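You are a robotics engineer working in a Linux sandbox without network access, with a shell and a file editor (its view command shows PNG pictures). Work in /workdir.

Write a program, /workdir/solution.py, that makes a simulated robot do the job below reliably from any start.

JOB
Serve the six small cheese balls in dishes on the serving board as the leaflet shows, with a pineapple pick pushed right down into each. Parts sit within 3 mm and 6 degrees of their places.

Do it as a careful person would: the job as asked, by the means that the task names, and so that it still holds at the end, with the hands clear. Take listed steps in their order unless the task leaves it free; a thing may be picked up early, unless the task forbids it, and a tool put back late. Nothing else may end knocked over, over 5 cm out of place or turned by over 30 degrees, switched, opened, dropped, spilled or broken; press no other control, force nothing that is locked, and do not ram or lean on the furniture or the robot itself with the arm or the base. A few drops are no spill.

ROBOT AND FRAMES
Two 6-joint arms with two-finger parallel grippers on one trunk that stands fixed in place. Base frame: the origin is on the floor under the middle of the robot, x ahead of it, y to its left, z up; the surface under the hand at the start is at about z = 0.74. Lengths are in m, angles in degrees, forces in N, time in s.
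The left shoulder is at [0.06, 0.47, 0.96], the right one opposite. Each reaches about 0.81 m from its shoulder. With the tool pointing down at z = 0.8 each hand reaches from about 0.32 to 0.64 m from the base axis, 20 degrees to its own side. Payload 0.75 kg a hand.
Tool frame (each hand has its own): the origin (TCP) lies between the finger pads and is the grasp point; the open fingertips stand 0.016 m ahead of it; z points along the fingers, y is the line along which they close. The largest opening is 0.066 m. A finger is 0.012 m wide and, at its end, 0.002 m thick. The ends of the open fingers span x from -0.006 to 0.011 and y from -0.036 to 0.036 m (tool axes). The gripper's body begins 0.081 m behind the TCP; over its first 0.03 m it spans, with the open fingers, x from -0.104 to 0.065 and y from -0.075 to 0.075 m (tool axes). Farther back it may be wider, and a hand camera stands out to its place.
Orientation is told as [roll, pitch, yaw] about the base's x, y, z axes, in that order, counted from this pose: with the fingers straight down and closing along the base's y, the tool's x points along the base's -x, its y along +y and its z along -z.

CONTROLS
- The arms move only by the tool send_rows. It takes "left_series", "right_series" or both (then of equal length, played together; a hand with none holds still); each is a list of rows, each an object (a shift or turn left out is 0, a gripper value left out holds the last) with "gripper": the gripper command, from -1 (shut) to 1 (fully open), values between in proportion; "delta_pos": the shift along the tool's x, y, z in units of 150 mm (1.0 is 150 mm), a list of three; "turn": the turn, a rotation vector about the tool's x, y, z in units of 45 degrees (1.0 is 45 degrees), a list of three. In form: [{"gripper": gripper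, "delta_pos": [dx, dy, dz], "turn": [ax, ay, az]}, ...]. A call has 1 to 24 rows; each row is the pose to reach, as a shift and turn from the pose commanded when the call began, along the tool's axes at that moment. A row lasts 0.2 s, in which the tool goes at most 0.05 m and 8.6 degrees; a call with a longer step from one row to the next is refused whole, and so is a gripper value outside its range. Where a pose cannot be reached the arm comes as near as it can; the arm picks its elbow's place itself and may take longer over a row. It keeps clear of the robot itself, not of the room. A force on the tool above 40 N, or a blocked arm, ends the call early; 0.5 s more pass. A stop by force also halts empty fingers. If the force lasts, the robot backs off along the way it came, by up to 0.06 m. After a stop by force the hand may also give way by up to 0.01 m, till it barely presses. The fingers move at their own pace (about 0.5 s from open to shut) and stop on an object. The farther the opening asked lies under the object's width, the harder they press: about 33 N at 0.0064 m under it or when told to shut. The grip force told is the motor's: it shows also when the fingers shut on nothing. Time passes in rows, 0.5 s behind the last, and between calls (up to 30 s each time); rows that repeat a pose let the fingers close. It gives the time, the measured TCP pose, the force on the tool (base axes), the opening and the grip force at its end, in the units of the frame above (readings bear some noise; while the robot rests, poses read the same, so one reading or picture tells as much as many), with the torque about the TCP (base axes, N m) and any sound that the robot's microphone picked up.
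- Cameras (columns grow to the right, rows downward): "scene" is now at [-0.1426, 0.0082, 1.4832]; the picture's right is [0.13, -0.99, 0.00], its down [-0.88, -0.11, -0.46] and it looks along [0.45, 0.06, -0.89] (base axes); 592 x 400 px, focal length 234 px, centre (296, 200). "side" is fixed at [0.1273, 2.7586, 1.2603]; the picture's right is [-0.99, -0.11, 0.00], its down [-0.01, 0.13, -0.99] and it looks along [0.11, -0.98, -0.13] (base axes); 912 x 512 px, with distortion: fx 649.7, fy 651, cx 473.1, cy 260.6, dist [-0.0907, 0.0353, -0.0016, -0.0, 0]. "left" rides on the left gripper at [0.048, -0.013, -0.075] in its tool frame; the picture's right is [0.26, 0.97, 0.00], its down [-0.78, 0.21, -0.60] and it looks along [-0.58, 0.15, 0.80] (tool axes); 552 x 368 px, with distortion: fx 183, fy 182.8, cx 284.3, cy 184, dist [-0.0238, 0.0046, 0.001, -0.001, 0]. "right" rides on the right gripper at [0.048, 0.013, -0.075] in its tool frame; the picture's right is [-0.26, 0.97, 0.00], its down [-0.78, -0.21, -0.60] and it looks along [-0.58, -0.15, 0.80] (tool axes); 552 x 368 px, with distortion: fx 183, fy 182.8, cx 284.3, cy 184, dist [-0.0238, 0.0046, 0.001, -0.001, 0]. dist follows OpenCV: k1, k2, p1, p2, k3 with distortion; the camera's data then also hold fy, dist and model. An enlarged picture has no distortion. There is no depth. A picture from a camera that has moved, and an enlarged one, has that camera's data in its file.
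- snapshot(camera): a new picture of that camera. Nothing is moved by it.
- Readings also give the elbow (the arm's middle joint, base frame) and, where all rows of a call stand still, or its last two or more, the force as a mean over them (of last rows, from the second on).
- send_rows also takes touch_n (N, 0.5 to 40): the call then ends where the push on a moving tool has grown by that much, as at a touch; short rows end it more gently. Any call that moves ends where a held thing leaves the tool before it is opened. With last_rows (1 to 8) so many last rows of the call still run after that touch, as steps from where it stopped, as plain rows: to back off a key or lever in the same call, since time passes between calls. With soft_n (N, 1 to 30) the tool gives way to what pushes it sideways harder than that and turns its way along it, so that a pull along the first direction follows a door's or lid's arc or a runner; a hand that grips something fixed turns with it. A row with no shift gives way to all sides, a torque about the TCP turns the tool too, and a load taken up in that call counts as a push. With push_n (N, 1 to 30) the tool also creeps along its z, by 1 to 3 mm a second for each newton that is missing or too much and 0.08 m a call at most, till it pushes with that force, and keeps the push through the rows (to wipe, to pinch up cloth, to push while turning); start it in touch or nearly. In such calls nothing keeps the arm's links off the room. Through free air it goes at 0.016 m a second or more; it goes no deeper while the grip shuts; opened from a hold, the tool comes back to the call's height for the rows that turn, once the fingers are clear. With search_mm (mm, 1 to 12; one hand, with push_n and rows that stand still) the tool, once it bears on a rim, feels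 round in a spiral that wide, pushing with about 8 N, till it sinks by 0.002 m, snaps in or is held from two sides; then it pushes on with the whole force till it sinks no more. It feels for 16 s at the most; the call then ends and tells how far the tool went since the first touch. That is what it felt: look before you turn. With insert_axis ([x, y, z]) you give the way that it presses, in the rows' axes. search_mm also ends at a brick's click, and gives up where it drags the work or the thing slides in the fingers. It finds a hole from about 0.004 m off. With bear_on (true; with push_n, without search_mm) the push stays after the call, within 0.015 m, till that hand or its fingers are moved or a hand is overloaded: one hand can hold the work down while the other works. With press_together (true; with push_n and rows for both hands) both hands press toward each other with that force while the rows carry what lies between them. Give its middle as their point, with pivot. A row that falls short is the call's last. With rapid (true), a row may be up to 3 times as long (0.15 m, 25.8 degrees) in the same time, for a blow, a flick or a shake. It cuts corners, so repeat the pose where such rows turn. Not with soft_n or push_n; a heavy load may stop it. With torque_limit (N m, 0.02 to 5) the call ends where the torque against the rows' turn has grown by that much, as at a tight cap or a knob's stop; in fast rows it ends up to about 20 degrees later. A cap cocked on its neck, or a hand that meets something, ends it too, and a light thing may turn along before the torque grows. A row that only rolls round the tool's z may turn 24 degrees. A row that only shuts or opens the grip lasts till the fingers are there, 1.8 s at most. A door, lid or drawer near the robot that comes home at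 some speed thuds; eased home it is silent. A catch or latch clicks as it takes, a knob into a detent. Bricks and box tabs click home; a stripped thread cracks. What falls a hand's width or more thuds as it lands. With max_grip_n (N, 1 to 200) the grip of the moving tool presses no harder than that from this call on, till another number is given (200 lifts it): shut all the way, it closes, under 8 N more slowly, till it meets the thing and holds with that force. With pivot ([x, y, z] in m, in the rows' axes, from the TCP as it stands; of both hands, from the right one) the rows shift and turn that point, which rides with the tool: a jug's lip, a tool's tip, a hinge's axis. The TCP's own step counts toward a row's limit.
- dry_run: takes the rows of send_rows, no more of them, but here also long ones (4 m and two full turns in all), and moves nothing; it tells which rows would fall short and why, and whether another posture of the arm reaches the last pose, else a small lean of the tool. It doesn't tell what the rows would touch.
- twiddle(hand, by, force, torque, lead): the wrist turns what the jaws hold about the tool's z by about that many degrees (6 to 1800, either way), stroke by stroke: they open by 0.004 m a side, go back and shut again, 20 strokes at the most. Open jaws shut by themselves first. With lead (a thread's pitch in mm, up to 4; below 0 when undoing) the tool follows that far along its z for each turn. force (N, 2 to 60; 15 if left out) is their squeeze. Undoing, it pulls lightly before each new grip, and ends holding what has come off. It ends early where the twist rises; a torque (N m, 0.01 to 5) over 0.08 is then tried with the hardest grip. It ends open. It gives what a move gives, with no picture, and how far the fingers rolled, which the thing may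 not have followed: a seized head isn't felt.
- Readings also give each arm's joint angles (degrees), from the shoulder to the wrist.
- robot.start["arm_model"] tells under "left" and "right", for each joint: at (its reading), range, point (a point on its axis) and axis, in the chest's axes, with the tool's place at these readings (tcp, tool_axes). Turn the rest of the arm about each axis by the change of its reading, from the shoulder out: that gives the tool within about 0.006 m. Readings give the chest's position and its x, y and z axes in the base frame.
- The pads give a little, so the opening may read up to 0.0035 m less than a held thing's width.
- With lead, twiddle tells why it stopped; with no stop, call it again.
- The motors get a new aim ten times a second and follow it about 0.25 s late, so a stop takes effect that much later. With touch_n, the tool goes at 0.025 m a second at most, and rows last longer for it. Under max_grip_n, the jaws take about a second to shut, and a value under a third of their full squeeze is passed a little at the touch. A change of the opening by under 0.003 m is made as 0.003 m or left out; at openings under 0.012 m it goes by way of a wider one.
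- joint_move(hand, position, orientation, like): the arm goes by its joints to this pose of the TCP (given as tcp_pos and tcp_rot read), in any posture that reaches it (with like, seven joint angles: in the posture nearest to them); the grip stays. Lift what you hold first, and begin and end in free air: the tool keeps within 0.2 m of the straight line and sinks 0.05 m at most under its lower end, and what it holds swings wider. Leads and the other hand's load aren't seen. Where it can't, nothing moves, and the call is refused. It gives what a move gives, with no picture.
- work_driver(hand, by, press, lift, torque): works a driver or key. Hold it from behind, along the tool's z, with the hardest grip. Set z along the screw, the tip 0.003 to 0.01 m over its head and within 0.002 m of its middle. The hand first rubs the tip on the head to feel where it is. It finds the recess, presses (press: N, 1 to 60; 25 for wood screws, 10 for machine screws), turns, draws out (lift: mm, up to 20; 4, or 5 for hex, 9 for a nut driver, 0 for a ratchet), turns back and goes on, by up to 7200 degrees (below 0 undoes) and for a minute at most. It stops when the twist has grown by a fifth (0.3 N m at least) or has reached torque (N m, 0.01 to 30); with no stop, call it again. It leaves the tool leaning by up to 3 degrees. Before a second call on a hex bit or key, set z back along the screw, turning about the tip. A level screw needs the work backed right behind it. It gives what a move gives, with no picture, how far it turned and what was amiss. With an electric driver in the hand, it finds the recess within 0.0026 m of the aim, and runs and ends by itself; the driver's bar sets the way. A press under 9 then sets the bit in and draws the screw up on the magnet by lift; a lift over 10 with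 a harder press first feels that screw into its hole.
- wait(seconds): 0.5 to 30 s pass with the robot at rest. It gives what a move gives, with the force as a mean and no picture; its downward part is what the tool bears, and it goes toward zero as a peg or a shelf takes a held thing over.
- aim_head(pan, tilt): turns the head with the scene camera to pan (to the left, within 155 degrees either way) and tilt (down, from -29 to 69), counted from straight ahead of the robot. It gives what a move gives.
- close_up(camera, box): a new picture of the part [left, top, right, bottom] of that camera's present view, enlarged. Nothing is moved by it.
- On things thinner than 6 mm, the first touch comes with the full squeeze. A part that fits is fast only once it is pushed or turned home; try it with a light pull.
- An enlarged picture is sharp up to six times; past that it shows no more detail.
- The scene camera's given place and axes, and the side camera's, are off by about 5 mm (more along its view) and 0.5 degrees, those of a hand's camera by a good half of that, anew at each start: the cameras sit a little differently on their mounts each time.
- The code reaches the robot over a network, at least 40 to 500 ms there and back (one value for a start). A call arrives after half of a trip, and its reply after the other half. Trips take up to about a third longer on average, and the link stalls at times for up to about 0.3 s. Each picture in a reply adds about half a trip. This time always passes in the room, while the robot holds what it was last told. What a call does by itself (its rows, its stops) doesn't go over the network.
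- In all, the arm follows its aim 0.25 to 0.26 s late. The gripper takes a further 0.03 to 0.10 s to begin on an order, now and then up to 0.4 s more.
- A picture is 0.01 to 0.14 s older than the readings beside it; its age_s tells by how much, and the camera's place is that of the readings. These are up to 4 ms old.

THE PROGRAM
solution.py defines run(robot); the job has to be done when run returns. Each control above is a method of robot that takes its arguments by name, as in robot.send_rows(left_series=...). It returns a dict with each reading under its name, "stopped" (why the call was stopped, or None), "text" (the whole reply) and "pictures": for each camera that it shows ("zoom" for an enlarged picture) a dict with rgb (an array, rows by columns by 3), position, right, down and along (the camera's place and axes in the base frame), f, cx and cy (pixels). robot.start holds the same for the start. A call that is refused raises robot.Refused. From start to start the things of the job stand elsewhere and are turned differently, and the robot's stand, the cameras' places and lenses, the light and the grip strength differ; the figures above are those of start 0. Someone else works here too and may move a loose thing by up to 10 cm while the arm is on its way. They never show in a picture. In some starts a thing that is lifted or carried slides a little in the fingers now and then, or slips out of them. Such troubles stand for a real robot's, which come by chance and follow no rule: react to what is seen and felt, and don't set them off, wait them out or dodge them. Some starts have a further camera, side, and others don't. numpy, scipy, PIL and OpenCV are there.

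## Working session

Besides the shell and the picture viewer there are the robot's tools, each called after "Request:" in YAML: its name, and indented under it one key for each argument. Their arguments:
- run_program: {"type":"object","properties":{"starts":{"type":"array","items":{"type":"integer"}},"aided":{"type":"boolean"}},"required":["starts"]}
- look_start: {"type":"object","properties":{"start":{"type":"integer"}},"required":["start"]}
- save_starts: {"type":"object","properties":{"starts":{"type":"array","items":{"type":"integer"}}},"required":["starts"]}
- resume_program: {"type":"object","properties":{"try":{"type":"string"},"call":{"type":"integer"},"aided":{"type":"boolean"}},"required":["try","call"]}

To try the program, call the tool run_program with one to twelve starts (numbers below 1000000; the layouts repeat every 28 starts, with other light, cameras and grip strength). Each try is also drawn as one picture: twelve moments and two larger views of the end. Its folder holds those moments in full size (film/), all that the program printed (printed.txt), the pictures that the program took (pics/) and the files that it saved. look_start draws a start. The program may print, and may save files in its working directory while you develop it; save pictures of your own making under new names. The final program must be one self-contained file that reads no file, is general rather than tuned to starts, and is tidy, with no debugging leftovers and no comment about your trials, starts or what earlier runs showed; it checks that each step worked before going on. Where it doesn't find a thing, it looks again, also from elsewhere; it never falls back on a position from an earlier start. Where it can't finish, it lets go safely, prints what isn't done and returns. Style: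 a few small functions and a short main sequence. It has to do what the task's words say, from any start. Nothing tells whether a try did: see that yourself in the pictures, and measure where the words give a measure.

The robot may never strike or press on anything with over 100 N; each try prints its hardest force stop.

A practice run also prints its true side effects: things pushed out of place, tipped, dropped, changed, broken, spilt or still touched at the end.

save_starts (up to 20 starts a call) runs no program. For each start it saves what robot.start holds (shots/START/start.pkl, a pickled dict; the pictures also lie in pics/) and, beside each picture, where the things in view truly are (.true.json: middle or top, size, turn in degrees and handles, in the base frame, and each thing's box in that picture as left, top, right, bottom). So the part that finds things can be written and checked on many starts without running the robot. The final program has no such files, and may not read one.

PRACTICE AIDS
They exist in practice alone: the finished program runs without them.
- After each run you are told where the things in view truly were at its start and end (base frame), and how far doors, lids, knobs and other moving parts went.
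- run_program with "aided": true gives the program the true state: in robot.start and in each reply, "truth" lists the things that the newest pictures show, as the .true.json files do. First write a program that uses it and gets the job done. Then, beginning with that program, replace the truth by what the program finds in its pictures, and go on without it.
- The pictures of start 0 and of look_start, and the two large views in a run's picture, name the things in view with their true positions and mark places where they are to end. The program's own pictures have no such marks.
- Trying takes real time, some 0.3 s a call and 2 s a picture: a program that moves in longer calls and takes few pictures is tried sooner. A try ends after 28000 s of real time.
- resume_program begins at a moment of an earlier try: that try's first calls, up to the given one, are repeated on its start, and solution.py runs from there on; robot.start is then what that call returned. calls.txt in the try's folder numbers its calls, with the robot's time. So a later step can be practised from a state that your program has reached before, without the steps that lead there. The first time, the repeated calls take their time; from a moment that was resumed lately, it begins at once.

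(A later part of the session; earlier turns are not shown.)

```bash
cd /workdir; sed -n 660,960p dev/main.py; cat dev/harness.py; cat dev/exp1.py
```

```text
    def parts_in(self, view, kind):
        """The parts of a kind that show in a view and are not done yet."""
        parts = []
        for fit in spot(view, kind.shape[0], kind.loose, 0.58 if kind is BALL else 0.42):
            ahead, aside, _ = (fit.place - self.leaflet.place) @ self.leaflet.axes
            name, seat = name_of(view, kind, fit.place), self.seat_under(view.at_height(fit.place, kind.seated))
            if not name or ahead > 0 and abs(aside) < 0.22 + 0.2 * ahead:
                continue
            if seat is not None and self.layers[seat] != kind.layer:
                continue
            if seat is not None:
                fit = Fit(self.seat(seat, kind), self.board.axes, fit.quality)
            elif kind is PICK:
                fit = locate(view, PICK.shape, fit, leeway(0.001 * X, 0.001 * Y, turns=[45 * DEGREE * Z]), 0.0005)
            if fit.quality > 0.35 and all(norm(fit.place - place) > 0.01 for place in self.mistaken):
                parts.append(Part(name, kind, fit.place, fit.axes))
        return parts

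    def survey(self, name, kind, wanted):
        """Finds the board and the parts afresh; if too few show, looks with the hands as well."""
        def add(view):
            for part in self.parts_in(view, kind):
                if all(norm((part.place - other.place)[:2]) > 0.028 for other in parts):
                    parts.append(part)
            return sum(part.name == name for part in parts) + any(arm.load for arm in self.arms) >= wanted

        parts = []
        self.find_board()
        if not [add(self.head_view(y)) for y in (0.33, -0.28)][-1]:
            any(map(add, self.hand_views()))
        self.parts = parts

    # ------------------------------------------------------------ calibration

    def sight_board(self, arm, yaw, lean, height):
        """Looks at the board from one attitude; gives the joint angles and the board's pose before the camera."""
        toward = (self.board.place - arm.shoulder) * [1, 1, 0]
        axes = attitude(np.arctan2(toward[1], toward[0]) + yaw, lean)
        places = self.board.place + height * Z - np.linspace(0, 0.4, 21)[:, None] * toward
        costs = self.strain(arm, places, np.tile(axes, (len(places), 1, 1))) + np.linspace(0, 6, 21)
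        if costs.min() > HOPELESS:
            return None
        arm.travel(places[costs.argmin()], axes, BOARD_TOP + 0.11)
        view = arm.look()
        lever = self.board.place - view.eye
        swings = [np.r_[np.cross(vector, lever), vector] for vector in 7 * DEGREE * LEVEL]
        fit = locate(view, board_shape(), self.board, np.r_[swings, leeway(*0.012 * LEVEL)], 0.003)
        if fit.quality > 0.35:
            return arm.q, view.axes.T @ (fit.place - view.eye), view.axes.T @ fit.axes

    def calibrate(self, arm):
        self.park(but=arm)
        sightings, fingertips_found = [], False
        for yaw, lean, height in ((0, 25, 0.16), (-50, 20, 0.11), (50, 20, 0.11), (0, 30, 0.07), (-25, 5, 0.08),
                                  (70, 30, 0.08), (-70, 30, 0.08), (25, 10, 0.12), (0, 15, 0.14)):
            sighting = self.sight_board(arm, yaw * DEGREE, lean * DEGREE, height)
            fingertips_found = fingertips_found or arm.find_fingertips()
            if sighting:
                sightings.append(sighting)
                if (arm.learn(sightings, self.board) < 4).sum() >= 6 and fingertips_found:
                    return
        raise Trouble("the pictures of the board do not agree")

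    def prepare(self):
        self.park()
        self.robot.aim_head(pan=0, tilt=50)
        self.lens = View(self.robot.close_up(camera="scene", box=[0, 0, 592, 400])["pictures"]["zoom"])
        self.leaflet = locate(self.lens, [LEAFLET], Fit(np.array([0.67, 0.02, TABLE]), LEVEL),
                              leeway(0.15 * X, 0.1 * Y, turns=[12 * DEGREE * Z]), 0.008)
        for _ in range(5):
            try:
                self.find_board()
                before = self.board
                for arm in self.arms:
                    arm.errors = np.zeros(12)
                    self.calibrate(arm)
                self.find_board()
                if norm(self.board.place - before.place) < 0.002:
                    return
            except Trouble as trouble:
                print("calibration:", trouble)
        raise Stuck("the hand cameras could not be calibrated")

    # ------------------------------------------------------------ measuring from close by

    def held_bodies(self, arm):
        return [body(arm.load.kind, arm.place + arm.axes @ arm.load.place, arm.axes @ arm.load.axes)] if arm.load else []

    def measure_board(self, arm):
        view = arm.look().without(self.held_bodies(arm), 0.004)
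        spread = leeway(0.008 * X, 0.008 * Y, 0.003 * Z, turns=DEGREE * np.diag([0.7, 0.7, 2]))
        dished = self.dished() + [self.seat_under(part.place) for part in self.parts if part.kind is DISH]
        level = Fit(self.board.place * [1, 1, 0] + BOARD_TOP * Z, turn(heading(self.board.axes) * Z))
        fit = locate(view, board_shape(dished), level, spread, 0.0015)
        if fit.quality < 0.3:
            raise Trouble("the board is no longer where it was")
        self.board = fit

    def measure_stack(self, view, seat, count):
        """The seat and the lowest count parts on it, each measured against the one below."""
        stack = [Fit(self.board.place + self.board.axes @ SEATS[seat], self.board.axes)]
        for kind, below in zip(LAYERS[:count], [BOARD_TOP, DISH.seated, BALL.seated]):
            guess = Fit(stack[-1].place + (kind.seated - below) * Z, turn(heading(self.board.axes) * Z))
            above = [body(upper, guess.place + (upper.seated - kind.seated) * Z) for upper in LAYERS[kind.layer + 1:count]]
            spread = [leeway(0.005 * X, 0.005 * Y, 0.005 * Z, turns=5 * DEGREE * LEVEL[:2]),
                      leeway(0.005 * X, 0.005 * Y, 0.0005 * Z),
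                      leeway(0.001 * X, 0.001 * Y, 0.01 * Z, turns=DEGREE * np.diag([5, 5, 15]))][kind.layer]
            stack.append(locate(view.without(above, 0.003), kind.shape, guess, spread))
            if stack[-1].quality < 0.3:
                raise Trouble("a part does not show on its seat")
        return stack

    def measure_load(self, arm, view):
        """Measures the held part, which may have slid in the fingers."""
        load, (x, y, z) = arm.load, arm.axes.T
        guess = Fit(arm.place + arm.axes @ load.place, arm.axes @ load.axes)
        spread = leeway(0.007 * x, 0.0015 * y, 0.007 * z, turns=[12 * DEGREE * y, 3 * DEGREE * np.cross(y, Z)])
        fit = locate(view, load.kind.shape, guess, spread)
        if fit.quality < 0.25:
            raise Trouble("the part does not show between the fingers")
        arm.load = load._replace(place=arm.axes.T @ (fit.place - arm.place), axes=arm.axes.T @ fit.axes)
        return fit

    def measure_part(self, arm, part):
        kind = part.kind
        view = arm.look(part.place + sphere(kind.width / 2 + 0.025, 40))
        turns = DEGREE * np.diag([3, 3, 45 if kind is PICK else 0.1])
        rough = locate(view, kind.shape[:1], part, leeway(0.016 * X, 0.016 * Y, 0.008 * Z), 0.0015)
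        fit = locate(view, kind.shape, rough, leeway(0.003 * X, 0.003 * Y, 0.005 * Z, turns=turns))
        if fit.quality < 0.35 or name_of(view, kind, fit.place) != part.name:
            self.mistaken.append(part.place)
            raise Trouble(f"the {part.name} is not where it was seen")
        return part._replace(place=fit.place, axes=fit.axes)

    # ------------------------------------------------------------ handling

    def hover(self, arm, kind, place, axes, lean, height):
        """Brings the hand over a place, in the best posture with this lean."""
        cost, yaw = self.postures(arm, kind, place, axes, [lean])
        if cost[0] > HOPELESS:
            raise Trouble("the place is out of reach")
        hand = attitude(yaw[0], lean)
        self.park(but=arm)
        arm.travel(place + kind.bite * hand[:, 2] + height * Z, hand, kind.travel)
        return hand

    def take(self, arm, part, lean):
        kind, seated = part.kind, self.seat_under(part.place) is not None
        hand = self.hover(arm, kind, part.place, part.axes, lean, 0.06)
        arm.grip(kind.opening if seated else kind.opening + 0.01 * (kind is BALL))
        seen = self.measure_part(arm, part)
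        if kind is PICK:
            yaw = heading(hand @ DOWN)
            hand = attitude(yaw + (heading(seen.axes) - yaw + np.pi / 4) % (np.pi / 2) - np.pi / 4, lean)
        tips = seen.place + kind.bite * hand[:, 2]
        if seated:
            tips[2] = max(tips[2], seen.place[2] + kind.floor - kind.seated + 0.005 * abs(np.sin(lean)))
        arm.go(tips + (kind.top + 0.012) * Z, hand, within=0.0012)
        arm.go(tips, hand, within=0.0008, tries=4, pace=0.012, free=not seated)
        arm.grip(0.001, max_grip_n=kind.squeeze)
        if abs(arm.width - kind.width + 0.0005) > 0.003:
            raise Trouble(f"the fingers missed the {part.name}")
        self.parts = [other for other in self.parts if other is not part]
        upright = turn(heading(arm.axes @ DOWN) * Z)
        arm.load = part._replace(place=arm.axes.T @ (seen.place - arm.place) * [1, 0, 1], axes=arm.axes.T @ upright)
        arm.lean, arm.source = lean, (arm.place, arm.axes)
        arm.rise(arm.place[2] + kind.foot + 0.01)

    def put(self, arm, seat):
        kind = arm.load.kind
        goal = self.seat(seat, kind)
        hand = self.hover(arm, kind, goal, self.board.axes, arm.lean, kind.travel - kind.seated + 0.005)
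        self.measure_board(arm)
        for again in (True, True, False):
            goal = self.seat(seat, kind)
            arm.go(goal + 0.04 * Z - hand @ arm.load.place, hand, within=0.002)
            view = arm.look(np.r_[goal + sphere(0.036, 40) - 0.015 * kind.layer * Z, arm.place + sphere(0.033, 40)])
            held = self.measure_load(arm, view)
            spin = uprighting(held.axes)
            if kind is PICK:
                spin[2] = (heading(self.board.axes) - heading(held.axes) + np.pi / 4) % (np.pi / 2) - np.pi / 4
            if not again or norm(spin) < DEGREE * (2 if kind is PICK else 5):
                break
            hand = turn(spin) @ arm.axes
        stack = self.measure_stack(view.without(self.held_bodies(arm)), seat, kind.layer)
        entry = stack[-1].place + (kind.seated - [BOARD_TOP, DISH.seated, BALL.seated][kind.layer]) * Z
        middle = np.r_[np.mean([fit.place[:2] for fit in stack[:2]], axis=0), entry[2]]
        hand, offset = arm.axes, held.place - arm.place
        tips = middle + kind.drop * Z - offset
        tips[2] = max(tips[2], entry[2] + kind.floor - kind.seated + 0.005 * abs(np.sin(arm.lean)))
        start = (entry if kind is PICK else middle) + (kind.entry - kind.foot) * Z + kind.foot * held.axes[:, 2] - offset
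        arm.go(start, hand, within=0.0008, pace=0.012)
        if kind is PICK:
            arm.step(start - 0.01 * Z, hand, pace=0.006, free=False)
        arm.go(tips, hand, within=0.0007 + 0.001 * (kind is PICK), tries=3, pace=0.006, free=False)
        arm.grip(min(kind.opening, kind.width + 0.007))
        self.parts.append(arm.load._replace(place=goal, axes=self.board.axes))
        arm.load = None
        arm.rise(arm.place[2] + 0.045)

    def check(self, arm, seat, kind):
        """Measures the part on a seat, and counts it as done if it sits well."""
        goal = self.seat(seat, kind)
        if kind is DISH:
            self.measure_board(arm)
        stack = self.measure_stack(arm.look(np.r_[goal + sphere(0.03, 40), self.seat(seat, DISH) + sphere(0.036, 40)]),
                                   seat, kind.layer + 1)
        part, below = stack[-1], stack[-2]
        high = part.place[2] - below.place[2] - kind.seated + [BOARD_TOP, DISH.seated, BALL.seated][kind.layer]
        aside = max(norm((part.place - fit.place)[:2]) for fit in stack[:-1])
        twist = abs((heading(part.axes) - heading(self.board.axes) + np.pi / 4) % (np.pi / 2) - np.pi / 4)
        tried = self.corrections[seat, kind.layer] = self.corrections.get((seat, kind.layer), -1) + 1
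        misfit = max(aside / 0.003, high / 0.003, norm(uprighting(part.axes)) / (6 * DEGREE), twist / (6 * DEGREE))
        if misfit < min(0.65 + 0.1 * tried, 1):
            self.layers[seat] += 1
            self.parts = [other for other in self.parts if self.seat_under(other.place) != seat]
        return misfit

    def recover(self):
        """Gets the hands clear after a trouble; they keep only what they still hold."""
        self.troubles, self.parts = self.troubles + 1, None
        for arm in self.arms:
            if arm.load and abs(arm.width - arm.load.kind.width) > 0.004:
                arm.load = None
            if not arm.load and not arm.parked:
                arm.grip(arm.width + 0.007)
        self.park()

    def serve(self, name, kind, seats):
        """Carries out one step of the leaflet."""
        self.troubles, self.mistaken = 0, []
        if self.parts is not None and not any(part.name == name for part in self.parts):
            self.parts = None
        for _ in range(4 * len(seats) + 10):
            waiting = [seat for seat in seats if self.layers[seat] == kind.layer]
            if not waiting:
                return
            try:
                if self.parts is None:
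                    self.survey(name, kind, len(waiting))
                arm, part, lean, seat, goal = self.choose(name, kind, waiting)
                if not arm.load:
                    self.take(arm, part, lean)
                self.put(arm, seat)
                if seat == goal:
                    self.check(arm, seat, kind)
            except Trouble as trouble:
                print(f"{name}: {trouble}")
                self.recover()
        raise Stuck(f"not every {name} could be set on its seat")


def run(robot):
    job = Job(robot)
    try:
        job.prepare()
        for name, kind, seats in STEPS:
            job.serve(name, kind, seats)
        print("All six cheese balls are served.")
    except Stuck as why:
        print("Not done:", why)
    job.park()
"""dev only: logs calls, fits and truth comparisons"""
import sys,pickle,time,os,traceback
import numpy as np, cv2
np.set_printoptions(suppress=True,precision=1,linewidth=170)
import main as M
class Rec:
    def __init__(s,robot): s._r=robot; s.start=dict(robot.start); s.Refused=robot.Refused; s.log=[]; s.truth=robot.start.get('truth'); s.t=0
    def __getattr__(s,n):
        def f(**k):
            r=getattr(s._r,n)(**k); s.log.append((n,k,{a:b for a,b in r.items() if a!='pictures'}))
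            if 'pictures' in r and r['pictures'] and 'truth' in r: s.truth=r['truth']
            s.t=r.get('time',s.t)
            if r.get('stopped'): print('   STOPPED',len(s.log),r['text'][:400].replace('\n',' | '))
            else:
                for line in r.get('text','').split('\n'):
                    if any(w in line.lower() for w in ('short','sound','heard','thud','slid','slip')): print('   TEXT',len(s.log),line[:200])
            return r
        return f
def overlay(view,items):
    im=np.clip(view.rgb*(0.65+0.35*view.clear[...,None]),0,255).astype(np.uint8)
    for shape,fit in items:
        P=view.trace(shape,fit.place,fit.axes,200 if len(shape)>3 else 50)[0]
        for u in view.pixels(P):
            if abs(u).max()<1e4: cv2.circle(im,(int(u[0]*16),int(u[1]*16)),12,(0,255,255),-1,cv2.LINE_AA,4)
    return im
def label(shape):
    if len(shape)>3: return 'board'
    for n in ('RIM','COAT','CHERRY','LEAFLET','RECESS','HOLE'):
        if np.array_equal(shape[0].cloud,getattr(M,n).cloud): return n.lower()+('+' if len(shape)>1 else '')
    return 'fingers'
TRUE={'rim':('dish',0.009),'coat':('ball',-0.002),'cherry':('pineapple',-0.0075),'board':('board',0.009)}
def restore(r,st):
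    """a Job in a saved state"""
    for side,a in zip(M.SHOULDERS,st['arms']):
        v=a['lens']; r.start.setdefault('pictures',{})
        r.start['pictures']=dict(r.start['pictures'] or {}); r.start['pictures'][side]=dict(rgb=v.rgb,position=v.eye,right=v.axes[:,0],down=v.axes[:,1],along=v.axes[:,2],f=v.f,cx=v.centre[0]+.5,cy=v.centre[1]+.5)
    if 'left_tcp_pos' not in r.start: r.start.update({k:v for k,v in r.wait(seconds=0.5).items() if k!='pictures'})
    job=M.Job(r); job.__dict__.update(st['job'])
    for arm,a in zip(job.arms,st['arms']): arm.__dict__.update(a); arm.note(r.start)
    return job
def run(robot,patch=None,main=None):
    sys.stdout=open('out.txt','w',buffering=1); os.makedirs('fits',exist_ok=True)
    r=Rec(robot); t0=time.time(); quiet=[0]; saved=[]
    locate=M.locate; views={}
    def loc(view,shape,guess,spread,*grain,**kw):
        f=locate(view,shape,guess,spread,*grain,**kw)
        if quiet[0]: return f
        n=len(r.log); name=label(shape); err=''
        key=TRUE.get(name.rstrip('+'))
        if r.truth and key:
            T=[(np.array(t['centre'])+key[1]*M.Z-(0.03*np.array([np.cos(np.radians(t['yaw'])),np.sin(np.radians(t['yaw'])),0]) if name=='board' else 0),t) for t in r.truth if key[0] in t['name']]
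            if T: p,t=min(T,key=lambda a:M.norm(a[0]-f.place)); err='| true %s err %s tilt %s yaw %s'%(p*1000,(f.place-p)*1000,t['tilt'],t['yaw'])
        print('   %d %s q%.2f d%s turn%s %s'%(n,name,f.quality,(f.place-guess.place)*1000,np.degrees(M.turn_of(f.axes@guess.axes.T)),err))
        views.setdefault(n,[]).append((shape,f)); cv2.imwrite('fits/%04d.jpg'%n,overlay(view,views[n])[...,::-1])
        saved.append((n,name,view.eye,view.axes,guess.place,guess.axes,spread,grain,tuple(f)))
        return f
    M.locate=loc
    def hush(owner,name):
        g=getattr(owner,name)
        def f(*a,**k):
            quiet[0]+=1
            try: return g(*a,**k)
            finally: quiet[0]-=1
        setattr(owner,name,f)
    hush(M,'find_board'); hush(M.Job,'parts_in')
    def after(owner,name,show):
        g=getattr(owner,name)
        def f(*a,**k):
            o=g(*a,**k); print('[%d %.0fs %.0fs] %s'%(len(r.log),r.t,time.time()-t0,name),show(o,*a)); return o
        setattr(owner,name,f)
    after(M.Job,'find_board',lambda o,j:(j.board.place*1000,round(np.degrees(M.heading(j.board.axes)),1),round(float(j.board.quality),2)))
    after(M.Job,'survey',lambda o,j,*a:' '.join('%s(%d,%d,%d,%d)'%(p.name[:5],*p.place*1000,np.degrees(M.heading(p.axes))) for p in j.parts))
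    after(M.Job,'choose',lambda o,j,*a:'%s %s %s lean %d seat %d goal %d'%(o[0].side,o[1].name,o[1].place*1000,round(np.degrees(o[2])),o[3],o[4]))
    after(M.Job,'check',lambda o,j,*a:'misfit %.2f %s'%(o,j.layers))
    after(M.Arm,'learn',lambda o,a,*b:(a.side,o,np.degrees(a.errors[:9]),a.errors[9:]*1000))
    grip=M.Arm.grip
    def g(a,w,**k):
        grip(a,w,**k); print('   %d grip %.1f -> %.1f at %s q %s'%(len(r.log),w*1000,a.width*1000,a.place*1000,np.degrees(a.q).round()))
    M.Arm.grip=g
    go=M.Arm.go
    def g2(a,place,axes,within=0.003,*b,**k):
        n=len(r.log)
        try: return go(a,place,axes,within,*b,**k)
        finally:
            if within<0.002 or len(r.log)-n>3: print('   %d go x%d miss %s'%(len(r.log),len(r.log)-n,(a.place-place)*1000))
    M.Arm.go=g2
    if patch: patch(M,r)
    try: (main or M.run)(r)
    except Exception: traceback.print_exc(file=sys.stdout)
    finally:
        print('END calls',len(r.log),'sim',r.t,'real',round(time.time()-t0))
        pickle.dump(r.log,open('log.pkl','wb')); pickle.dump(saved,open('fits.pkl','wb'))
import harness,pickle
from main import *
import main as M
def main(r):
    job=harness.restore(r,pickle.load(open('/workdir/dev/st14.pkl','rb')))
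    job.survey('pick',PICK,6); arm=job.arms[1]
    order=sorted(job.parts,key=lambda p:-p.place[1])
    for part,seat,sq in zip(order,(0,2,1),(15,25,40)):
        costs=job.postures(arm,PICK,part.place,part.axes)[0]+job.postures(arm,PICK,job.seat(seat,PICK),job.board.axes)[0]
        lean=LEANS[costs.argmin()]; print('lean',np.degrees(lean),costs)
        try:
            job.take(arm,part,lean); kind=PICK
            goal=job.seat(seat,kind)
            hand=job.hover(arm,kind,goal,job.board.axes,arm.lean,kind.travel-kind.seated+0.005)
            job.measure_board(arm); goal=job.seat(seat,kind)
            arm.go(goal+0.04*Z-hand@arm.load.place,hand,within=0.002)
            view=arm.look(np.r_[goal+sphere(0.036,40)-0.03*Z,arm.place+sphere(0.033,40)])
            held=job.measure_load(arm,view)
            stack=job.measure_stack(view.without(job.held_bodies(arm)),seat,2)
            entry=stack[-1].place+(PICK.seated-BALL.seated)*Z
            hand,offset=arm.axes,held.place-arm.place
            arm.go(entry+0.02*Z-offset,hand,within=0.0008,pace=0.012)
            arm.snapped=False
            arm.step(entry+0.001*Z-offset,hand,pace=0.006,free=False)
            print('at',(arm.place+offset-entry)*1000); tips=arm.place; hand=arm.axes
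            arm.grip(0.001,max_grip_n=sq)
            for F in (1,2,3,4,5,6,8,10,12,14,16,19,22,25):
                arm.press(tips,hand,[F-0.5,F,F])
                rep=r.log[-1][2]; print(F,'at',(arm.place+offset-entry)*1000,rep['right_wrist_force'],rep['right_ft_torque'],rep['right_grip_force'],rep['right_grip_width'],rep.get('heard'))
                if arm.snapped: break
            arm.press(tips,hand,[F*0.6,F*0.3,0]); print('relaxed',(arm.place+offset-entry)*1000)
            arm.step(arm.place,arm.axes,free=False); print('centred',(arm.place+offset-entry)*1000)
            arm.grip(0.025); arm.load=None; arm.rise(arm.place[2]+0.045); job.check(arm,seat,PICK); job.layers[seat]=3
        except Trouble as t: print('TROUBLE',t); job.recover(); job.parts=[]
```

```bash
cd /workdir; cut -c1-220 runs/016_start2/out.txt; cat dev/moves2.py
```

```text
[3 1315s 6s] find_board (array([420.5,  73.9, 758. ]), np.float64(-0.1), 0.9)
[5 1315s 13s] survey pick(520,-286,768,-15) pick(511,-330,768,-16) pick(529,-243,768,-16) pick(538,-198,768,-11) pick(547,-154,768,-11) pick(557,-110,768,-11)
lean 20.0 [ 29.4  23.9  20.4 143.6 364.9 134.5   4.9   1.1   0.5   0.6   1.4   2.8   5.    7.8  11.6]
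   9 grip 30.0 -> 30.7 at [ 558.1 -108.1  825.8] q [ 31. -28.  42.  18.  61. -54.]
   10 cherry q0.83 d[-1.2  0.   0.6] turn[0. 0. 0.] | true [ 558.  -113.   767.5] err [-2.   2.8  1.1] tilt 0 yaw -101.0
   10 cherry+ q0.78 d[ 0.  -0.1  0.1] turn[-0.1 -0.  -0.1] | true [ 558.  -113.   767.5] err [-2.   2.7  1.2] tilt 0 yaw -101.0
   15 go x5 miss [ 0.  -0.1  0.6]
   19 go x4 miss [-0.5 -0.2 -0.4]
   20 grip 1.0 -> 17.5 at [ 556.5 -109.2  765.3] q [ 31. -23.  44.  19.  55. -55.]
   24 board q0.71 d[-0.9  0.7  0.6] turn[ 0.   0.1 -0. ] | true [420.  70. 758.] err [-0.5  4.6  0.6] tilt 0 yaw 0.0
   26 cherry+ q0.60 d[0.3 0.2 0.7] turn[ 0.8  0.1 -0. ] | true [343.   32.  837.5] err [-1.5  5.1  1.3] tilt 1 yaw -90.0
   26 rim q0.95 d[-0.3  0.1 -0.5] turn[ 0.3 -0.  -0. ] | true [343.  32. 769.] err [-1.8  4.8  0.1] tilt 0 yaw -128.0
   26 coat+ q0.79 d[-1.2 -1.   0. ] turn[0. 0. 0.] | true [342.  31. 773.] err [-2.   4.9  0.1] tilt 0 yaw -133.0
   33 go x7 miss [-0.3 -0.1  1.1]
at [-1.  -0.2  1. ]
   35 grip 1.0 -> 17.3 at [338.6  36.3 796.4] q [ 57. -36.  63.  16.  45. -40.]
1 at [-1.3 -0.6  0.6] [4.9, 8.5, 7.3] [-0.29, 0.09, 0.13] 14.8 0.0173 None
   TEXT 37 heard: snap
2 at [-1.6 -1.2 -0.3] [0.5, 0.8, 8.3] [-0.12, 0.22, 0.03] 15.0 0.0173 snap
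relaxed [-1.7 -1.6 -0.2]
centred [-1.6 -1.6  0.1]
   40 grip 25.0 -> 25.3 at [338.6  35.8 795.2] q [ 57. -36.  63.  16.  45. -40.]
   42 rim q0.93 d[-0.7 -0.  -0.8] turn[ 0.3  0.  -0. ] | true [343.  32. 769.] err [-2.2  4.6 -0.2] tilt 0 yaw -128.0
   42 coat+ q0.68 d[-3.3 -0.4 -0. ] turn[0. 0. 0.] | true [340.  30. 773.] err [-2.5  6.3 -0.2] tilt 0 yaw -133.0
   42 cherry+ q0.80 d[ 0.3 -0.2 -1.5] turn[-0.3  0.3  1. ] | true [340.   30.  797.5] err [-2.2  6.1 -0.2] tilt 0 yaw -90.0
[42 1393s 105s] check misfit 1.24 [2, 2, 2, 2, 2, 2]
lean 20.0 [ 29.7  25.6 125.2 251.1 357.1 354.  111.4   1.2   0.5   0.6   1.4   2.8   5.    7.8  11.4]
   47 grip 30.0 -> 30.2 at [ 548.4 -153.6  822. ] q [ 38. -35.  56. -16.  56.  58.]
   48 cherry q0.82 d[ 0.8 -2.9 -0.1] turn[0. 0. 0.] | true [ 549.  -157.   767.5] err [-0.2 -0.5  0.4] tilt 0 yaw -101.0
   48 cherry+ q0.86 d[-0.1  0.3  0.3] turn[ 0.6 -0.1  0.2] | true [ 549.  -157.   767.5] err [-0.3 -0.2  0.6] tilt 0 yaw -101.0
   55 go x7 miss [-0.4 -0.2  1.1]
   56 go x1 miss [-0.1  0.4  0. ]
   57 grip 1.0 -> 17.5 at [ 550.2 -156.2  764.6] q [ 38. -30.  59. -18.  47.  61.]
   62 board q0.70 d[-0.1 -0.3  0.1] turn[-0.   0.  -0.2] | true [420.  70. 758.] err [-0.5  4.3  0.1] tilt 0 yaw 0.0
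   64 cherry+ q0.55 d[ 0.2 -0.6  0.9] turn[1.8 0.1 0. ] | true [421.   32.  837.5] err [-1.7  4.8  1.9] tilt 1 yaw 0.0
   64 rim q0.95 d[-0.3 -0.3 -0.1] turn[ 0.1 -0.  -0. ] | true [421.  32. 769.] err [-2.1  4.   0.1] tilt 0 yaw 18.0
   64 coat+ q0.67 d[-0.6  1.1  0. ] turn[0. 0. 0.] | true [420.  32. 773.] err [-1.7  5.1  0.1] tilt 0 yaw -45.0
   71 go x7 miss [-0.6 -0.5  0.3]
at [0.2 0.  1.1]
   73 grip 1.0 -> 17.0 at [418.5  39.3 795.9] q [ 51. -26.  44.  16.  55. -45.]
   TEXT 74 heard: snap
1 at [-1.1 -0.9 -0.4] [1.6, 2.5, 3.1] [0.23, -0.23, -0.06] 22.6 0.017 snap
relaxed [-1.6 -1.8 -0.2]
centred [-1.2 -0.9  0.1]
   77 grip 25.0 -> 25.0 at [416.9  38.1 794.8] q [ 51. -26.  45.  16.  54. -45.]
   79 rim q0.94 d[-0.5 -0.5 -0.5] turn[ 0.1 -0.1 -0. ] | true [420.  32. 769.] err [-1.3  3.7 -0.3] tilt 0 yaw 18.0
   79 coat+ q0.62 d[-1.3  1.2  0. ] turn[0. 0. 0.] | true [419.  32. 773.] err [-1.6  5.  -0.3] tilt 0 yaw -44.0
   79 cherry+ q0.74 d[-0.3 -0.1 -0.6] turn[-0.4  0.   1.3] | true [419.   32.  797.5] err [-1.8  4.8  0.6] tilt 0 yaw 0.0
[79 1465s 194s] check misfit 0.73 [3, 2, 2, 2, 2, 2]
lean 25.0 [ 33.2 146.7 367.4 361.9 357.6 354.6 352.7 129.7   0.6   0.6   2.3   2.7   4.9   7.7  11.6]
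   84 grip 30.0 -> 30.0 at [ 539.4 -197.5  824.9] q [ 36. -44.  73. -24.  43.  64.]
   85 cherry q0.84 d[ 1.1 -2.   0.4] turn[0. 0. 0.] | true [ 540.  -201.   767.5] err [-0.2  0.5  0.9] tilt 0 yaw -101.0
   85 cherry+ q0.87 d[-0.1  0.3  0.2] turn[ 0.6 -0.3  0.8] | true [ 540.  -201.   767.5] err [-0.3  0.7  1.1] tilt 0 yaw -101.0
   89 go x4 miss [-0.1 -0.1  0.2]
   93 go x4 miss [1.  2.8 1.1]
   94 grip 1.0 -> 17.5 at [ 541.9 -200.   766. ] q [ 36. -37.  74. -28.  37.  67.]
   99 board q0.75 d[0.2 0.3 0.5] turn[ 0.   0.1 -0. ] | true [420.  70. 758.] err [-0.3  4.5  0.5] tilt 0 yaw 0.0
   102 cherry+ q0.57 d[ 0.3  1.1 -2.1] turn[0.2 0.3 0. ] | true [343.  109.  833.5] err [-1.7  6.1  2.2] tilt 1 yaw 0.0
   102 rim q0.94 d[-0.5  0.   0. ] turn[-0.4  0.1  0. ] | true [343. 108. 769.] err [-1.7  5.   0.6] tilt 0 yaw -91.0
   102 coat+ q0.89 d[0.1 1.  0. ] turn[0. 0. 0.] | true [343. 108. 773.] err [-1.5  6.   0.7] tilt 0 yaw 8.0
   109 go x7 miss [ 0.7 -0.6  1.8]
at [0.9 1.9 0.6]
   111 grip 1.0 -> 16.8 at [342.2 116.4 799.8] q [ 61. -23.  39.  15.  51. -35.]
1 at [1.  1.5 0.3] [-7.5, -11.5, 7.6] [0.18, -0.21, -0.03] 32.4 0.0168 None
   TEXT 113 heard: snap
2 at [ 0.7  2.1 -0.8] [8.7, 14.5, 9.5] [-0.34, 0.12, 0.09] 33.2 0.0168 snap
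relaxed [ 0.4  1.2 -0.7]
centred [1.4 2.3 2.1]
   116 grip 25.0 -> 24.8 at [342.8 117.3 801.1] q [ 61. -23.  39.  15.  51. -35.]
   118 rim q0.95 d[-0.3  0.2 -0.1] turn[-0.7  0.1 -0. ] | true [343. 108. 769.] err [-1.4  5.1  0.5] tilt 0 yaw -91.0
   118 coat+ q0.81 d[0.6 3.4 0.1] turn[0. 0. 0.] | true [344. 111. 773.] err [-1.7  5.5  0.5] tilt 0 yaw 8.0
   118 cherry+ q0.82 d[-0.2 -0.1 -1. ] turn[-0.3  0.3  0.5] | true [344.  111.  797.5] err [-2.   5.4  1. ] tilt 0 yaw -1.0
[118 1542s 291s] check misfit 1.14 [3, 2, 3, 2, 2, 2]
END calls 118 sim 1542.0 real 291
from moves import *
import main as N
D=np.degrees
for m in moves(sys.argv[1]):
    if int(sys.argv[2])<=m['i']<=int(sys.argv[3]) and len(m['aims'])>=5:
        A=m['aims']; way=np.sign(np.round(D(A[-2]-A[-1]),2)).astype(int)
        tgt=A[-1]+N.LAGS.mean(0)*N.burden(A[-1]); p1,p0=M.forward(m['q1']),M.forward(tgt)
        d=(p1[0]+p1[1]@N.TIP-p0[0]-p0[1]@N.TIP)*1000; c,s=np.cos(tgt[0]),np.sin(tgt[0])
        print(m['i'],len(A),D(m['q1'][1:3]).round(),way,'want',D(tgt-m['q0']).round(1),'miss',D(m['q1']-tgt).round(2),'rtz',np.array([c*d[0]+s*d[1],c*d[1]-s*d[0],d[2]]).round(1))
```

```bash
cd /workdir; cut -c1-190 runs/014_start2/out.txt | head -150
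```

```text
   4 leaflet q0.82 d[  7.4 -76.4   0. ] turn[0.  0.  1.2] 
[5 5s 7s] find_board (array([418.7,  74.4, 758. ]), np.float64(-0.3), 0.86)
   9 board q0.78 d[ 1.4 -1.1 -7. ] turn[-0.4  2.   1. ] | true [420.  70. 758.] err [ 0.1  3.3 -7. ] tilt 0 yaw 0.0
   10 fingers q0.96 d[ 3.2  0.3 -4. ] turn[0. 0. 0.] 
[10 16s 17s] learn ('left', array([0.1]), array([-0.1, -0.1, -0. ,  1.6, -0.9,  0.4, -0.1, -0. ,  0. ]), array([-8.2,  0.7, -0.1]))
   12 board q0.86 d[-1.2 -4.   2.2] turn[-1.2  0.3 -0.5] | true [420.  70. 758.] err [-2.5  0.4  2.2] tilt 0 yaw 0.0
[12 22s 21s] learn ('left', array([0.3, 0.3]), array([-0.7,  0.1,  0.2,  2.7, -1.8, -1. ,  0.4,  0.5, -0. ]), array([-7.8,  3.8,  1.7]))
   16 board q0.78 d[-0.7  1.5 -1. ] turn[-0.6  0.6 -0.2] | true [420.  70. 758.] err [-2.   5.9 -1. ] tilt 0 yaw 0.0
[16 32s 29s] learn ('left', array([0.9, 1. , 1.5]), array([-0.9, -0. ,  0.3,  3.2, -1.6, -1.4,  0.3,  0.3, -0. ]), array([-6.8,  3. ,  1.6]))
   18 board q0.82 d[ 1.  -0.1  0.1] turn[-0.2  0.1 -0.1] | true [420.  70. 758.] err [-0.3  4.3  0.1] tilt 0 yaw 0.0
[18 37s 33s] learn ('left', array([1. , 1.3, 1.4, 0.7]), array([-0.9, -0.1,  0.5,  3.2, -1.8, -1.4,  0.3,  0.3, -0. ]), array([-7.1,  2.2,  2.3]))
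   20 board q0.83 d[-0.5 -0.4 -0.6] turn[ 0.2  0.1 -0.1] | true [420.  70. 758.] err [-1.8  4.  -0.6] tilt 0 yaw 0.0
[20 41s 37s] learn ('left', array([1.1, 1.2, 1.6, 0.9, 0.7]), array([-1. , -0.2,  0.6,  3.2, -1.8, -1.5,  0.3,  0.3, -0. ]), array([-6.1,  2.7,  1.8]))
   24 board q0.82 d[-0.2  2.2  0.2] turn[-0.5  0.  -0.3] | true [420.  70. 758.] err [-1.5  6.6  0.2] tilt 0 yaw 0.0
[24 51s 46s] learn ('left', array([1.2, 1.2, 1.3, 0.8, 1. , 2.7]), array([-0.9, -0.1,  0.5,  3.3, -1.7, -1.5,  0.3,  0.3, -0. ]), array([-7. ,  1.4,  2. ]))
   33 board q0.76 d[-3.6 12.9  1.5] turn[ 2.7  0.1 -0.3] | true [420.  70. 758.] err [-4.8 17.3  1.5] tilt 0 yaw 0.0
   34 fingers q0.95 d[-2.  -0.3 -2.5] turn[0. 0. 0.] 
[34 75s 67s] learn ('right', array([0.1]), array([-0. ,  0.1,  0.1, -1.4,  1.9, -0.3,  0. ,  0.1, -0. ]), array([1.2, 2.8, 0.5]))
   36 board q0.73 d[ 0.3 -1.5 -1. ] turn[-0.1 -0.1 -0.3] | true [420.  70. 758.] err [-0.9  2.9 -1. ] tilt 0 yaw 0.0
[36 80s 73s] learn ('right', array([0.6, 0.6]), array([ 0. ,  0. ,  0.3, -1.6,  1.6, -0.4, -0.1,  0.3, -0. ]), array([0.2, 3.4, 1.2]))
   40 board q0.84 d[-1.7  0.3  0.3] turn[-0.2 -0.4 -0.1] | true [420.  70. 758.] err [-2.9  4.7  0.3] tilt 0 yaw 0.0
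[40 90s 82s] learn ('right', array([0.6, 1. , 1.4]), array([ 0.1,  0.2,  0.2, -1.5,  1.5, -0.3, -0.1,  0.3, -0. ]), array([2.1, 1.7, 2.5]))
   44 board q0.80 d[-0.3  0.   0.6] turn[ 0.  -0.2 -0.2] | true [420.  70. 758.] err [-1.6  4.4  0.6] tilt 0 yaw 0.0
[44 99s 89s] learn ('right', array([0.8, 1.3, 1.4, 0.7]), array([ 0.2,  0.2,  0.2, -1.5,  1.6, -0.3, -0.1,  0.3, -0. ]), array([3. , 1.4, 2.2]))
   48 board q0.80 d[ 0.3 -0.3 -0.8] turn[0.1 0.2 0. ] | true [420.  70. 758.] err [-0.9  4.1 -0.8] tilt 0 yaw 0.0
[48 107s 96s] learn ('right', array([0.7, 0.9, 1.7, 0.9, 0.9]), array([ 0.1,  0.2,  0.2, -1.5,  1.6, -0.3, -0.2,  0.3, -0. ]), array([2. , 2.2, 2.4]))
   52 board q0.82 d[-2.   0.4  0.1] turn[ 0.1 -0.6 -0.2] | true [420.  70. 758.] err [-3.3  4.8  0.1] tilt 0 yaw 0.0
[52 117s 105s] learn ('right', array([0.9, 1.3, 1.3, 0.8, 0.9, 2.5]), array([ 0.2,  0.3,  0.2, -1.5,  1.5, -0.2, -0.2,  0.3, -0. ]), array([3.9, 1.3, 3.3]))
[57 130s 117s] find_board (array([418.7,  74.4, 758. ]), np.float64(-0.3), 0.86)
[58 130s 121s] find_board (array([418.7,  74.4, 758. ]), np.float64(-0.3), 0.86)
[60 130s 125s] survey dish(287,220,758,0) dish(404,299,758,0) dish(286,378,758,0) dish(408,449,758,0) dish(508,432,758,0) dish(591,213,758,0)
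[60 130s 125s] choose left dish [591.9 213.9 758. ] lean 20 seat 1 goal 1
   64 grip 66.0 -> 66.0 at [593.7 213.4 807.7] q [-25. -34.  57.  -3.  49.   2.]
   65 rim q0.99 d[-2.4  0.4  1.7] turn[0. 0. 0.] | true [591. 210. 758.] err [-1.5  4.3  1.7] tilt 0 yaw -29.0
   65 rim q0.99 d[ 0.1 -0.  -0.2] turn[-0.2 -0.3 -0. ] | true [591. 210. 758.] err [-1.5  4.3  1.6] tilt 0 yaw -29.0
   66 go x1 miss [-0.4  0.7 -0.8]
   70 go x4 miss [1.9 0.4 1.2]
   71 grip 1.0 -> 54.2 at [594.2 213.1 753.4] q [-25. -29.  58.  -3.  42.   2.]
   77 board q0.57 d[-0.  -0.9 -0. ] turn[ 0.1 -0.1  0.3] | true [420.  70. 758.] err [-1.3  3.5 -0. ] tilt 0 yaw 0.0
   80 rim q0.91 d[-0.1  0.2 -0.1] turn[-1.2 -0.4 -0. ] | true [342. 108. 809.] err [-2.   3.8  0.9] tilt 1 yaw -75.0
   82 go x2 miss [ 0.1 -0.4  0.1]
   85 go x3 miss [ 0.2 -0.  -0.1]
   86 grip 62.0 -> 62.2 at [343.1 106.7 763.9] q [-47. -49.  98. -23.  25.  43.]
   88 board q0.68 d[ 0.7 -0.9 -0.2] turn[ 0.2 -0.1  0.2] | true [420.  70. 758.] err [-0.6  2.7 -0.2] tilt 0 yaw 0.0
   89 rim q0.99 d[0.  0.6 1.7] turn[-1.  -0.6  0. ] | true [343. 107. 769.] err [-1.7  4.   1.5] tilt 0 yaw -75.0
[89 185s 180s] check misfit 0.57 [0, 1, 0, 0, 0, 0]
[89 185s 180s] choose left dish [508.9 432.4 758. ] lean 20 seat 0 goal 0
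   92 grip 66.0 -> 66.0 at [512.4 431.1 809.6] q [  1. -55.  96. -24.  35.  52.]
   93 rim q0.99 d[-4.9 -1.3  1.1] turn[0. 0. 0.] | true [507. 427. 758.] err [-3.1  4.1  1.1] tilt 0 yaw -107.0
   93 rim q0.99 d[ 0.1 -0.  -0.3] turn[-0.4 -0.4  0. ] | true [507. 427. 758.] err [-2.9  4.   0.8] tilt 0 yaw -107.0
   96 go x3 miss [ 0.1  0.  -0. ]
   98 go x2 miss [-0.4 -0.2 -0.4]
   99 grip 1.0 -> 53.0 at [505.8 429.6 748.8] q [  1. -47.  98. -31.  26.  60.]
   105 board q0.71 d[0.2 0.9 0. ] turn[ 0.  -0.  -0.5] | true [420.  70. 758.] err [-0.4  3.6  0. ] tilt 0 yaw 0.0
   109 go x4 miss [-0.3  0.9 -1.2]
   110 rim q0.88 d[-0.4  0.3 -0.3] turn[-0.7 -0.6  0. ] | true [343.  33. 807.] err [-2.1  4.4  1. ] tilt 0 yaw -129.0
   112 go x2 miss [ 0.2 -0.4  0.6]
   115 go x3 miss [-0.2 -0.8  3. ]
   116 grip 62.0 -> 61.7 at [342.   33.9 763.6] q [-56. -42.  82.  -4.  31.   3.]
   118 board q0.78 d[ 0.3 -0.  -0.1] turn[-0.   0.   0.1] | true [420.  70. 758.] err [-0.1  3.6 -0.1] tilt 0 yaw 0.0
   119 rim q0.99 d[-0.3 -0.5  1.5] turn[-0.8 -0.8  0. ] | true [343.  32. 769.] err [-1.6  3.4  1.4] tilt 0 yaw -129.0
[119 236s 241s] check misfit 0.49 [1, 1, 0, 0, 0, 0]
[119 236s 241s] choose left dish [404.8 299.3 758. ] lean 20 seat 2 goal 2
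   122 grip 66.0 -> 65.8 at [404.5 296.4 808. ] q [-18. -63. 111. -32.  33.  73.]
   123 rim q0.99 d[-3.8 -1.2  1.7] turn[0. 0. 0.] | true [404. 294. 758.] err [-3.   4.1  1.7] tilt 0 yaw -5.0
   123 rim q0.99 d[ 0.1 -0.1 -0.3] turn[-0.7 -0.1  0. ] | true [404. 294. 758.] err [-3.   4.   1.4] tilt 0 yaw -5.0
   129 go x6 miss [ 0.1  0.  -0.3]
   131 go x2 miss [ 0.2 -0.  -0.1]
   132 grip 1.0 -> 54.5 at [401.6 295.8 749.7] q [-18. -54. 112. -43.  24.  85.]
   136 board q0.68 d[-0.2  0.5 -0. ] turn[-0.  0.  0.] | true [420.  70. 758.] err [-0.3  4.1 -0. ] tilt 0 yaw 0.0
   141 go x5 miss [-0.3 -0.1 -0.5]
   142 rim q0.89 d[-0.7  0.7 -0.8] turn[-0.7 -0.8 -0. ] | true [420.  32. 807.] err [-0.9  4.6  1. ] tilt 1 yaw 11.0
   144 go x2 miss [ 0.  -0.1  0.3]
   145 go x1 miss [-0.1 -0.  -0.1]
   146 grip 62.0 -> 62.5 at [421.7  33.9 761.2] q [-49. -34.  67.  -3.  39.   2.]
   148 board q0.79 d[ 0.3 -0.1 -0.1] turn[-0.   0.1  0.1] | true [420.  70. 758.] err [-0.   4.  -0.1] tilt 0 yaw 0.0
   149 rim q0.99 d[-0.  -0.   1.5] turn[-0.8 -0.8  0. ] | true [421.  32. 769.] err [-1.1  4.   1.5] tilt 0 yaw 11.0
[149 285s 297s] check misfit 0.51 [1, 1, 1, 0, 0, 0]
[149 285s 297s] choose left dish [408.4 449.6 758. ] lean 20 seat 3 goal 3
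   153 grip 66.0 -> 66.0 at [410.4 451.7 811.3] q [-12. -67. 116.  29.  35. -84.]
   154 rim q0.99 d[-5.7 -2.1  0.9] turn[0. 0. 0.] | true [406. 443. 758.] err [-3.4  4.5  0.9] tilt 0 yaw 170.0
   154 rim q0.99 d[-0.  -0.   0.1] turn[-0.2 -0.1 -0. ] | true [406. 443. 758.] err [-3.4  4.5  1. ] tilt 0 yaw 170.0
   159 go x5 miss [ 0.5 -0.2 -0.4]
   163 go x4 miss [0.5 0.3 0.2]
   164 grip 1.0 -> 54.5 at [405.7 450.9 751.3] q [-13. -57. 118.  41.  27. -99.]
   170 board q0.74 d[-0.5 -0.7 -0.1] turn[0.  0.  0.1] | true [420.  70. 758.] err [-0.6  3.3 -0.1] tilt 0 yaw 0.0
   172 rim q0.84 d[ 0.5 -0.6 -0.4] turn[-1.  -0.7 -0. ] | true [422. 108. 808.] err [-1.9  3.7  1.2] tilt 1 yaw 78.0
   178 go x6 miss [-0.3  0.3 -0.6]
   179 go x1 miss [ 0.1 -0.1  0.4]
   180 grip 62.0 -> 62.5 at [422.2 108.8 762.8] q [-44. -42.  84.  -3.  31.   2.]
   182 board q0.79 d[ 0.5  0.1 -0.5] turn[ 0.1  0.1 -0. ] | true [420.  70. 758.] err [-0.   3.5 -0.5] tilt 0 yaw 0.0
   183 rim q0.99 d[-0.3 -0.1  1.8] turn[-0.7 -0.8 -0. ] | true [421. 107. 769.] err [-1.3  4.4  1.3] tilt 0 yaw 78.0
[183 344s 359s] check misfit 0.58 [1, 1, 1, 1, 0, 0]
[183 344s 359s] choose left dish [287.4 220.  758. ] lean 20 seat 4 goal 4
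   185 grip 66.0 -> 66.0 at [287.2 218.1 811. ] q [-36. -68. 118. -36.  35.  89.]
   186 rim q0.99 d[-2.7 -0.9  1.9] turn[0. 0. 0.] | true [288. 215. 758.] err [-3.3  4.1  1.9] tilt 0 yaw 163.0
   186 rim q0.99 d[-0.  -0.1 -0.3] turn[-0.6 -0.2  0. ] | true [288. 215. 758.] err [-3.4  4.   1.6] tilt 0 yaw 163.0
   188 go x2 miss [ 0.   0.4 -0.1]
   191 go x3 miss [ 0.5 -0.1  0.2]
   192 grip 1.0 -> 53.5 at [283.5 216.5 750.5] q [-37. -58. 120. -50.  25. 104.]
   196 board q0.57 d[-0.5  0.9  0. ] turn[-0.   0.1 -0.1] | true [420.  70. 758.] err [-0.5  4.3  0. ] tilt 0 yaw 0.0
   200 go x4 miss [-0.8 -0.9  0.2]
   201 rim q0.90 d[-0.5  0.3 -0.9] turn[-0.5 -0.6 -0. ] | true [498.  31. 808.] err [-1.6  4.1  0.7] tilt 1 yaw -145.0
   203 go x2 miss [ 0.4 -0.2 -0.4]
   206 go x3 miss [-0.5  0.3 -0.3]
   207 grip 62.0 -> 61.5 at [498.2  35.8 761.2] q [-43. -24.  47.  -3.  50.   2.]
   209 board q0.67 d[ 0.5 -0.2  0. ] turn[-0.   0.1 -0. ] | true [420.  70. 758.] err [-0.1  4.1  0. ] tilt 0 yaw 0.0
   210 rim q0.99 d[-0.4 -0.1  1.4] turn[-0.7 -0.9  0. ] | true [498.  32. 769.] err [-0.6  3.9  1.3] tilt 0 yaw -145.0
[210 388s 410s] check misfit 0.45 [1, 1, 1, 1, 1, 0]
[210 388s 410s] choose left dish [286.3 378.1 758. ] lean 20 seat 5 goal 5
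   216 grip 66.0 -> 65.5 at [285.7 375.  809.7] q [ -6. -80. 135. -40.  35. 108.]
   217 rim q0.99 d[-4.6 -2.6  1.5] turn[0. 0. 0.] | true [286. 372. 758.] err [-4.3  3.5  1.5] tilt 0 yaw -61.0
   217 rim q0.99 d[ 0.  -0.1 -0.3] turn[-0.5  0.  -0. ] | true [286. 372. 758.] err [-4.3  3.4  1.3] tilt 0 yaw -61.0
   220 go x3 miss [-0.1 -0.5  0.1]
   223 go x3 miss [-0.2 -0.4 -0.2]
   224 grip 1.0 -> 53.7 at [281.9 371.7 750.2] q [ -6. -65. 137. -64.  24. 134.]
   229 board q0.55 d[-0.1 -0.2 -0.1] turn[-0.1  0.1 -0. ] | true [420.  70. 758.] err [-0.2  3.9 -0.1] tilt 0 yaw 0.0
   232 rim q0.90 d[-0.6  0.4 -0.6] turn[-0.5 -0.7 -0. ] | true [500. 107. 808.] err [-1.8  4.3  0.7] tilt 1 yaw -19.0
   239 go x7 miss [ 0.1  0.2 -2. ]
   242 go x3 miss [-0.8  0.5  2.1]
   243 grip 62.0 -> 62.0 at [500.2 109.4 763.3] q [-38. -34.  66.  -4.  39.   3.]
   245 board q0.66 d[ 0.  -0.4 -0.7] turn[-0.   0.1 -0. ] | true [420.  70. 758.] err [-0.1  3.5 -0.7] tilt 0 yaw 0.0
   246 rim q0.99 d[-2.1  1.3  5.7] turn[-7.8 -7.1  0. ] | true [499. 107. 772.] err [-3.1  5.6  1.8] tilt 11 yaw -20.0
[246 448s 479s] check misfit 1.88 [1, 1, 1, 1, 1, 0]
[246 448s 479s] choose left dish [497.9 111.7 769. ] lean 20 seat 5 goal 5
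   248 grip 66.0 -> 66.0 at [502.1 108.3 822.2] q [-38. -40.  65.  -4.  46.   3.]
   249 rim q0.50 d[-1.7  0.8  3.6] turn[0. 0. 0.] | true [499. 107. 772.] err [-2.8  5.5  0.6] tilt 11 yaw -20.0
   249 rim q0.58 d[ 0.8 -0.7  1.7] turn[-0.4 -0.4  0. ] | true [499. 107. 772.] err [-2.1  4.8  2.4] tilt 11 yaw -20.0
   253 go x4 miss [-0.2  0.1  0.8]
   257 go x4 miss [ 0.7 -0.6  1. ]
   258 grip 1.0 -> 53.2 at [500.5 109.2 768.2] q [-38. -35.  68.  -4.  38.   3.]
   261 board q0.60 d[-0.1  0.3 -0.4] turn[-0.1  0.   0.1] | true [420.  70. 758.] err [-0.2  3.7 -0.4] tilt 0 yaw 0.0
   264 rim q0.93 d[-1.4  0.9 -1.4] turn[-8.4 -8.  -0. ] | true [499. 106. 808.] err [-2.9  5.8  0.8] tilt 11 yaw -19.0
   266 rim q0.94 d[-0.  0. -0.] turn[-0.3  0.  -0. ] | true [500. 107. 810.] err [-1.1  4.1  0.2] tilt 1 yaw -20.0
   273 go x7 miss [ 2.  -0.3  1.7]
   275 go x2 miss [ 0.2 -0.   0.6]
   276 grip 62.0 -> 62.2 at [502.4 108.4 764.5] q [-39. -27.  51.  -2.  58.   1.]
   278 board q0.72 d[ 0.5  0.1 -0.8] turn[-0.   0.2 -0.1] | true [420.  70. 758.] err [ 0.3  3.8 -0.8] tilt 0 yaw 0.0
   279 rim q0.99 d[-0.2 -0.5  2.1] turn[-0.3 -0.1 -0. ] | true [499. 107. 769.] err [-0.9  4.2  1.1] tilt 0 yaw -20.0
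[279 493s 533s] check misfit 0.71 [1, 1, 1, 1, 1, 1]
[284 505s 546s] find_board (array([420.2,  73.6, 758. ]), np.float64(-0.2), 0.93)
[286 505s 552s] survey pecan(493,652,760,0) papri(322,-333,760,0) papri(323,-265,760,0) pecan(325,-197,760,0) chive(395,-266,760,0) pecan(394,-334,760,0) chive(397,-198,760,0)
[286 505s 552s] choose left pecan ball [493.3 652.3 760. ] lean 20 seat 0 goal 0
   290 grip 53.0 -> 53.2 at [496.5 653.5 815.9] q [ 20. -54.  92.  11.  36. -33.]
   291 coat q0.29 d[ -9.6 -16.5  -5.7] turn[0. 0. 0.] | true [ 399. -202.  760.] err [ 84.8 837.8  -5.7] tilt 0 yaw -91.0
   291 coat+ q0.20 d[ 1.3  0.2 -0.4] turn[-0.1  0.2 -0. ] | true [ 399. -202.  760.] err [ 86.1 838.1  -6.2] tilt 0 yaw -91.0
pecan ball: the pecan ball is not where it was seen
   292 grip 60.2 -> 60.2 at [496.7 652.9 816. ] q [ 20. -54.  92.  11.  36. -33.]
[296 532s 573s] find_board (array([420. ,  73.5, 758. ]), np.float64(-0.1), 0.94)
[298 532s 579s] survey papri(322,-333,760,0) papri(323,-265,760,0) pecan(325,-197,760,0) chive(395,-266,760,0) pecan(394,-334,760,0) chive(397,-198,760,0)
```

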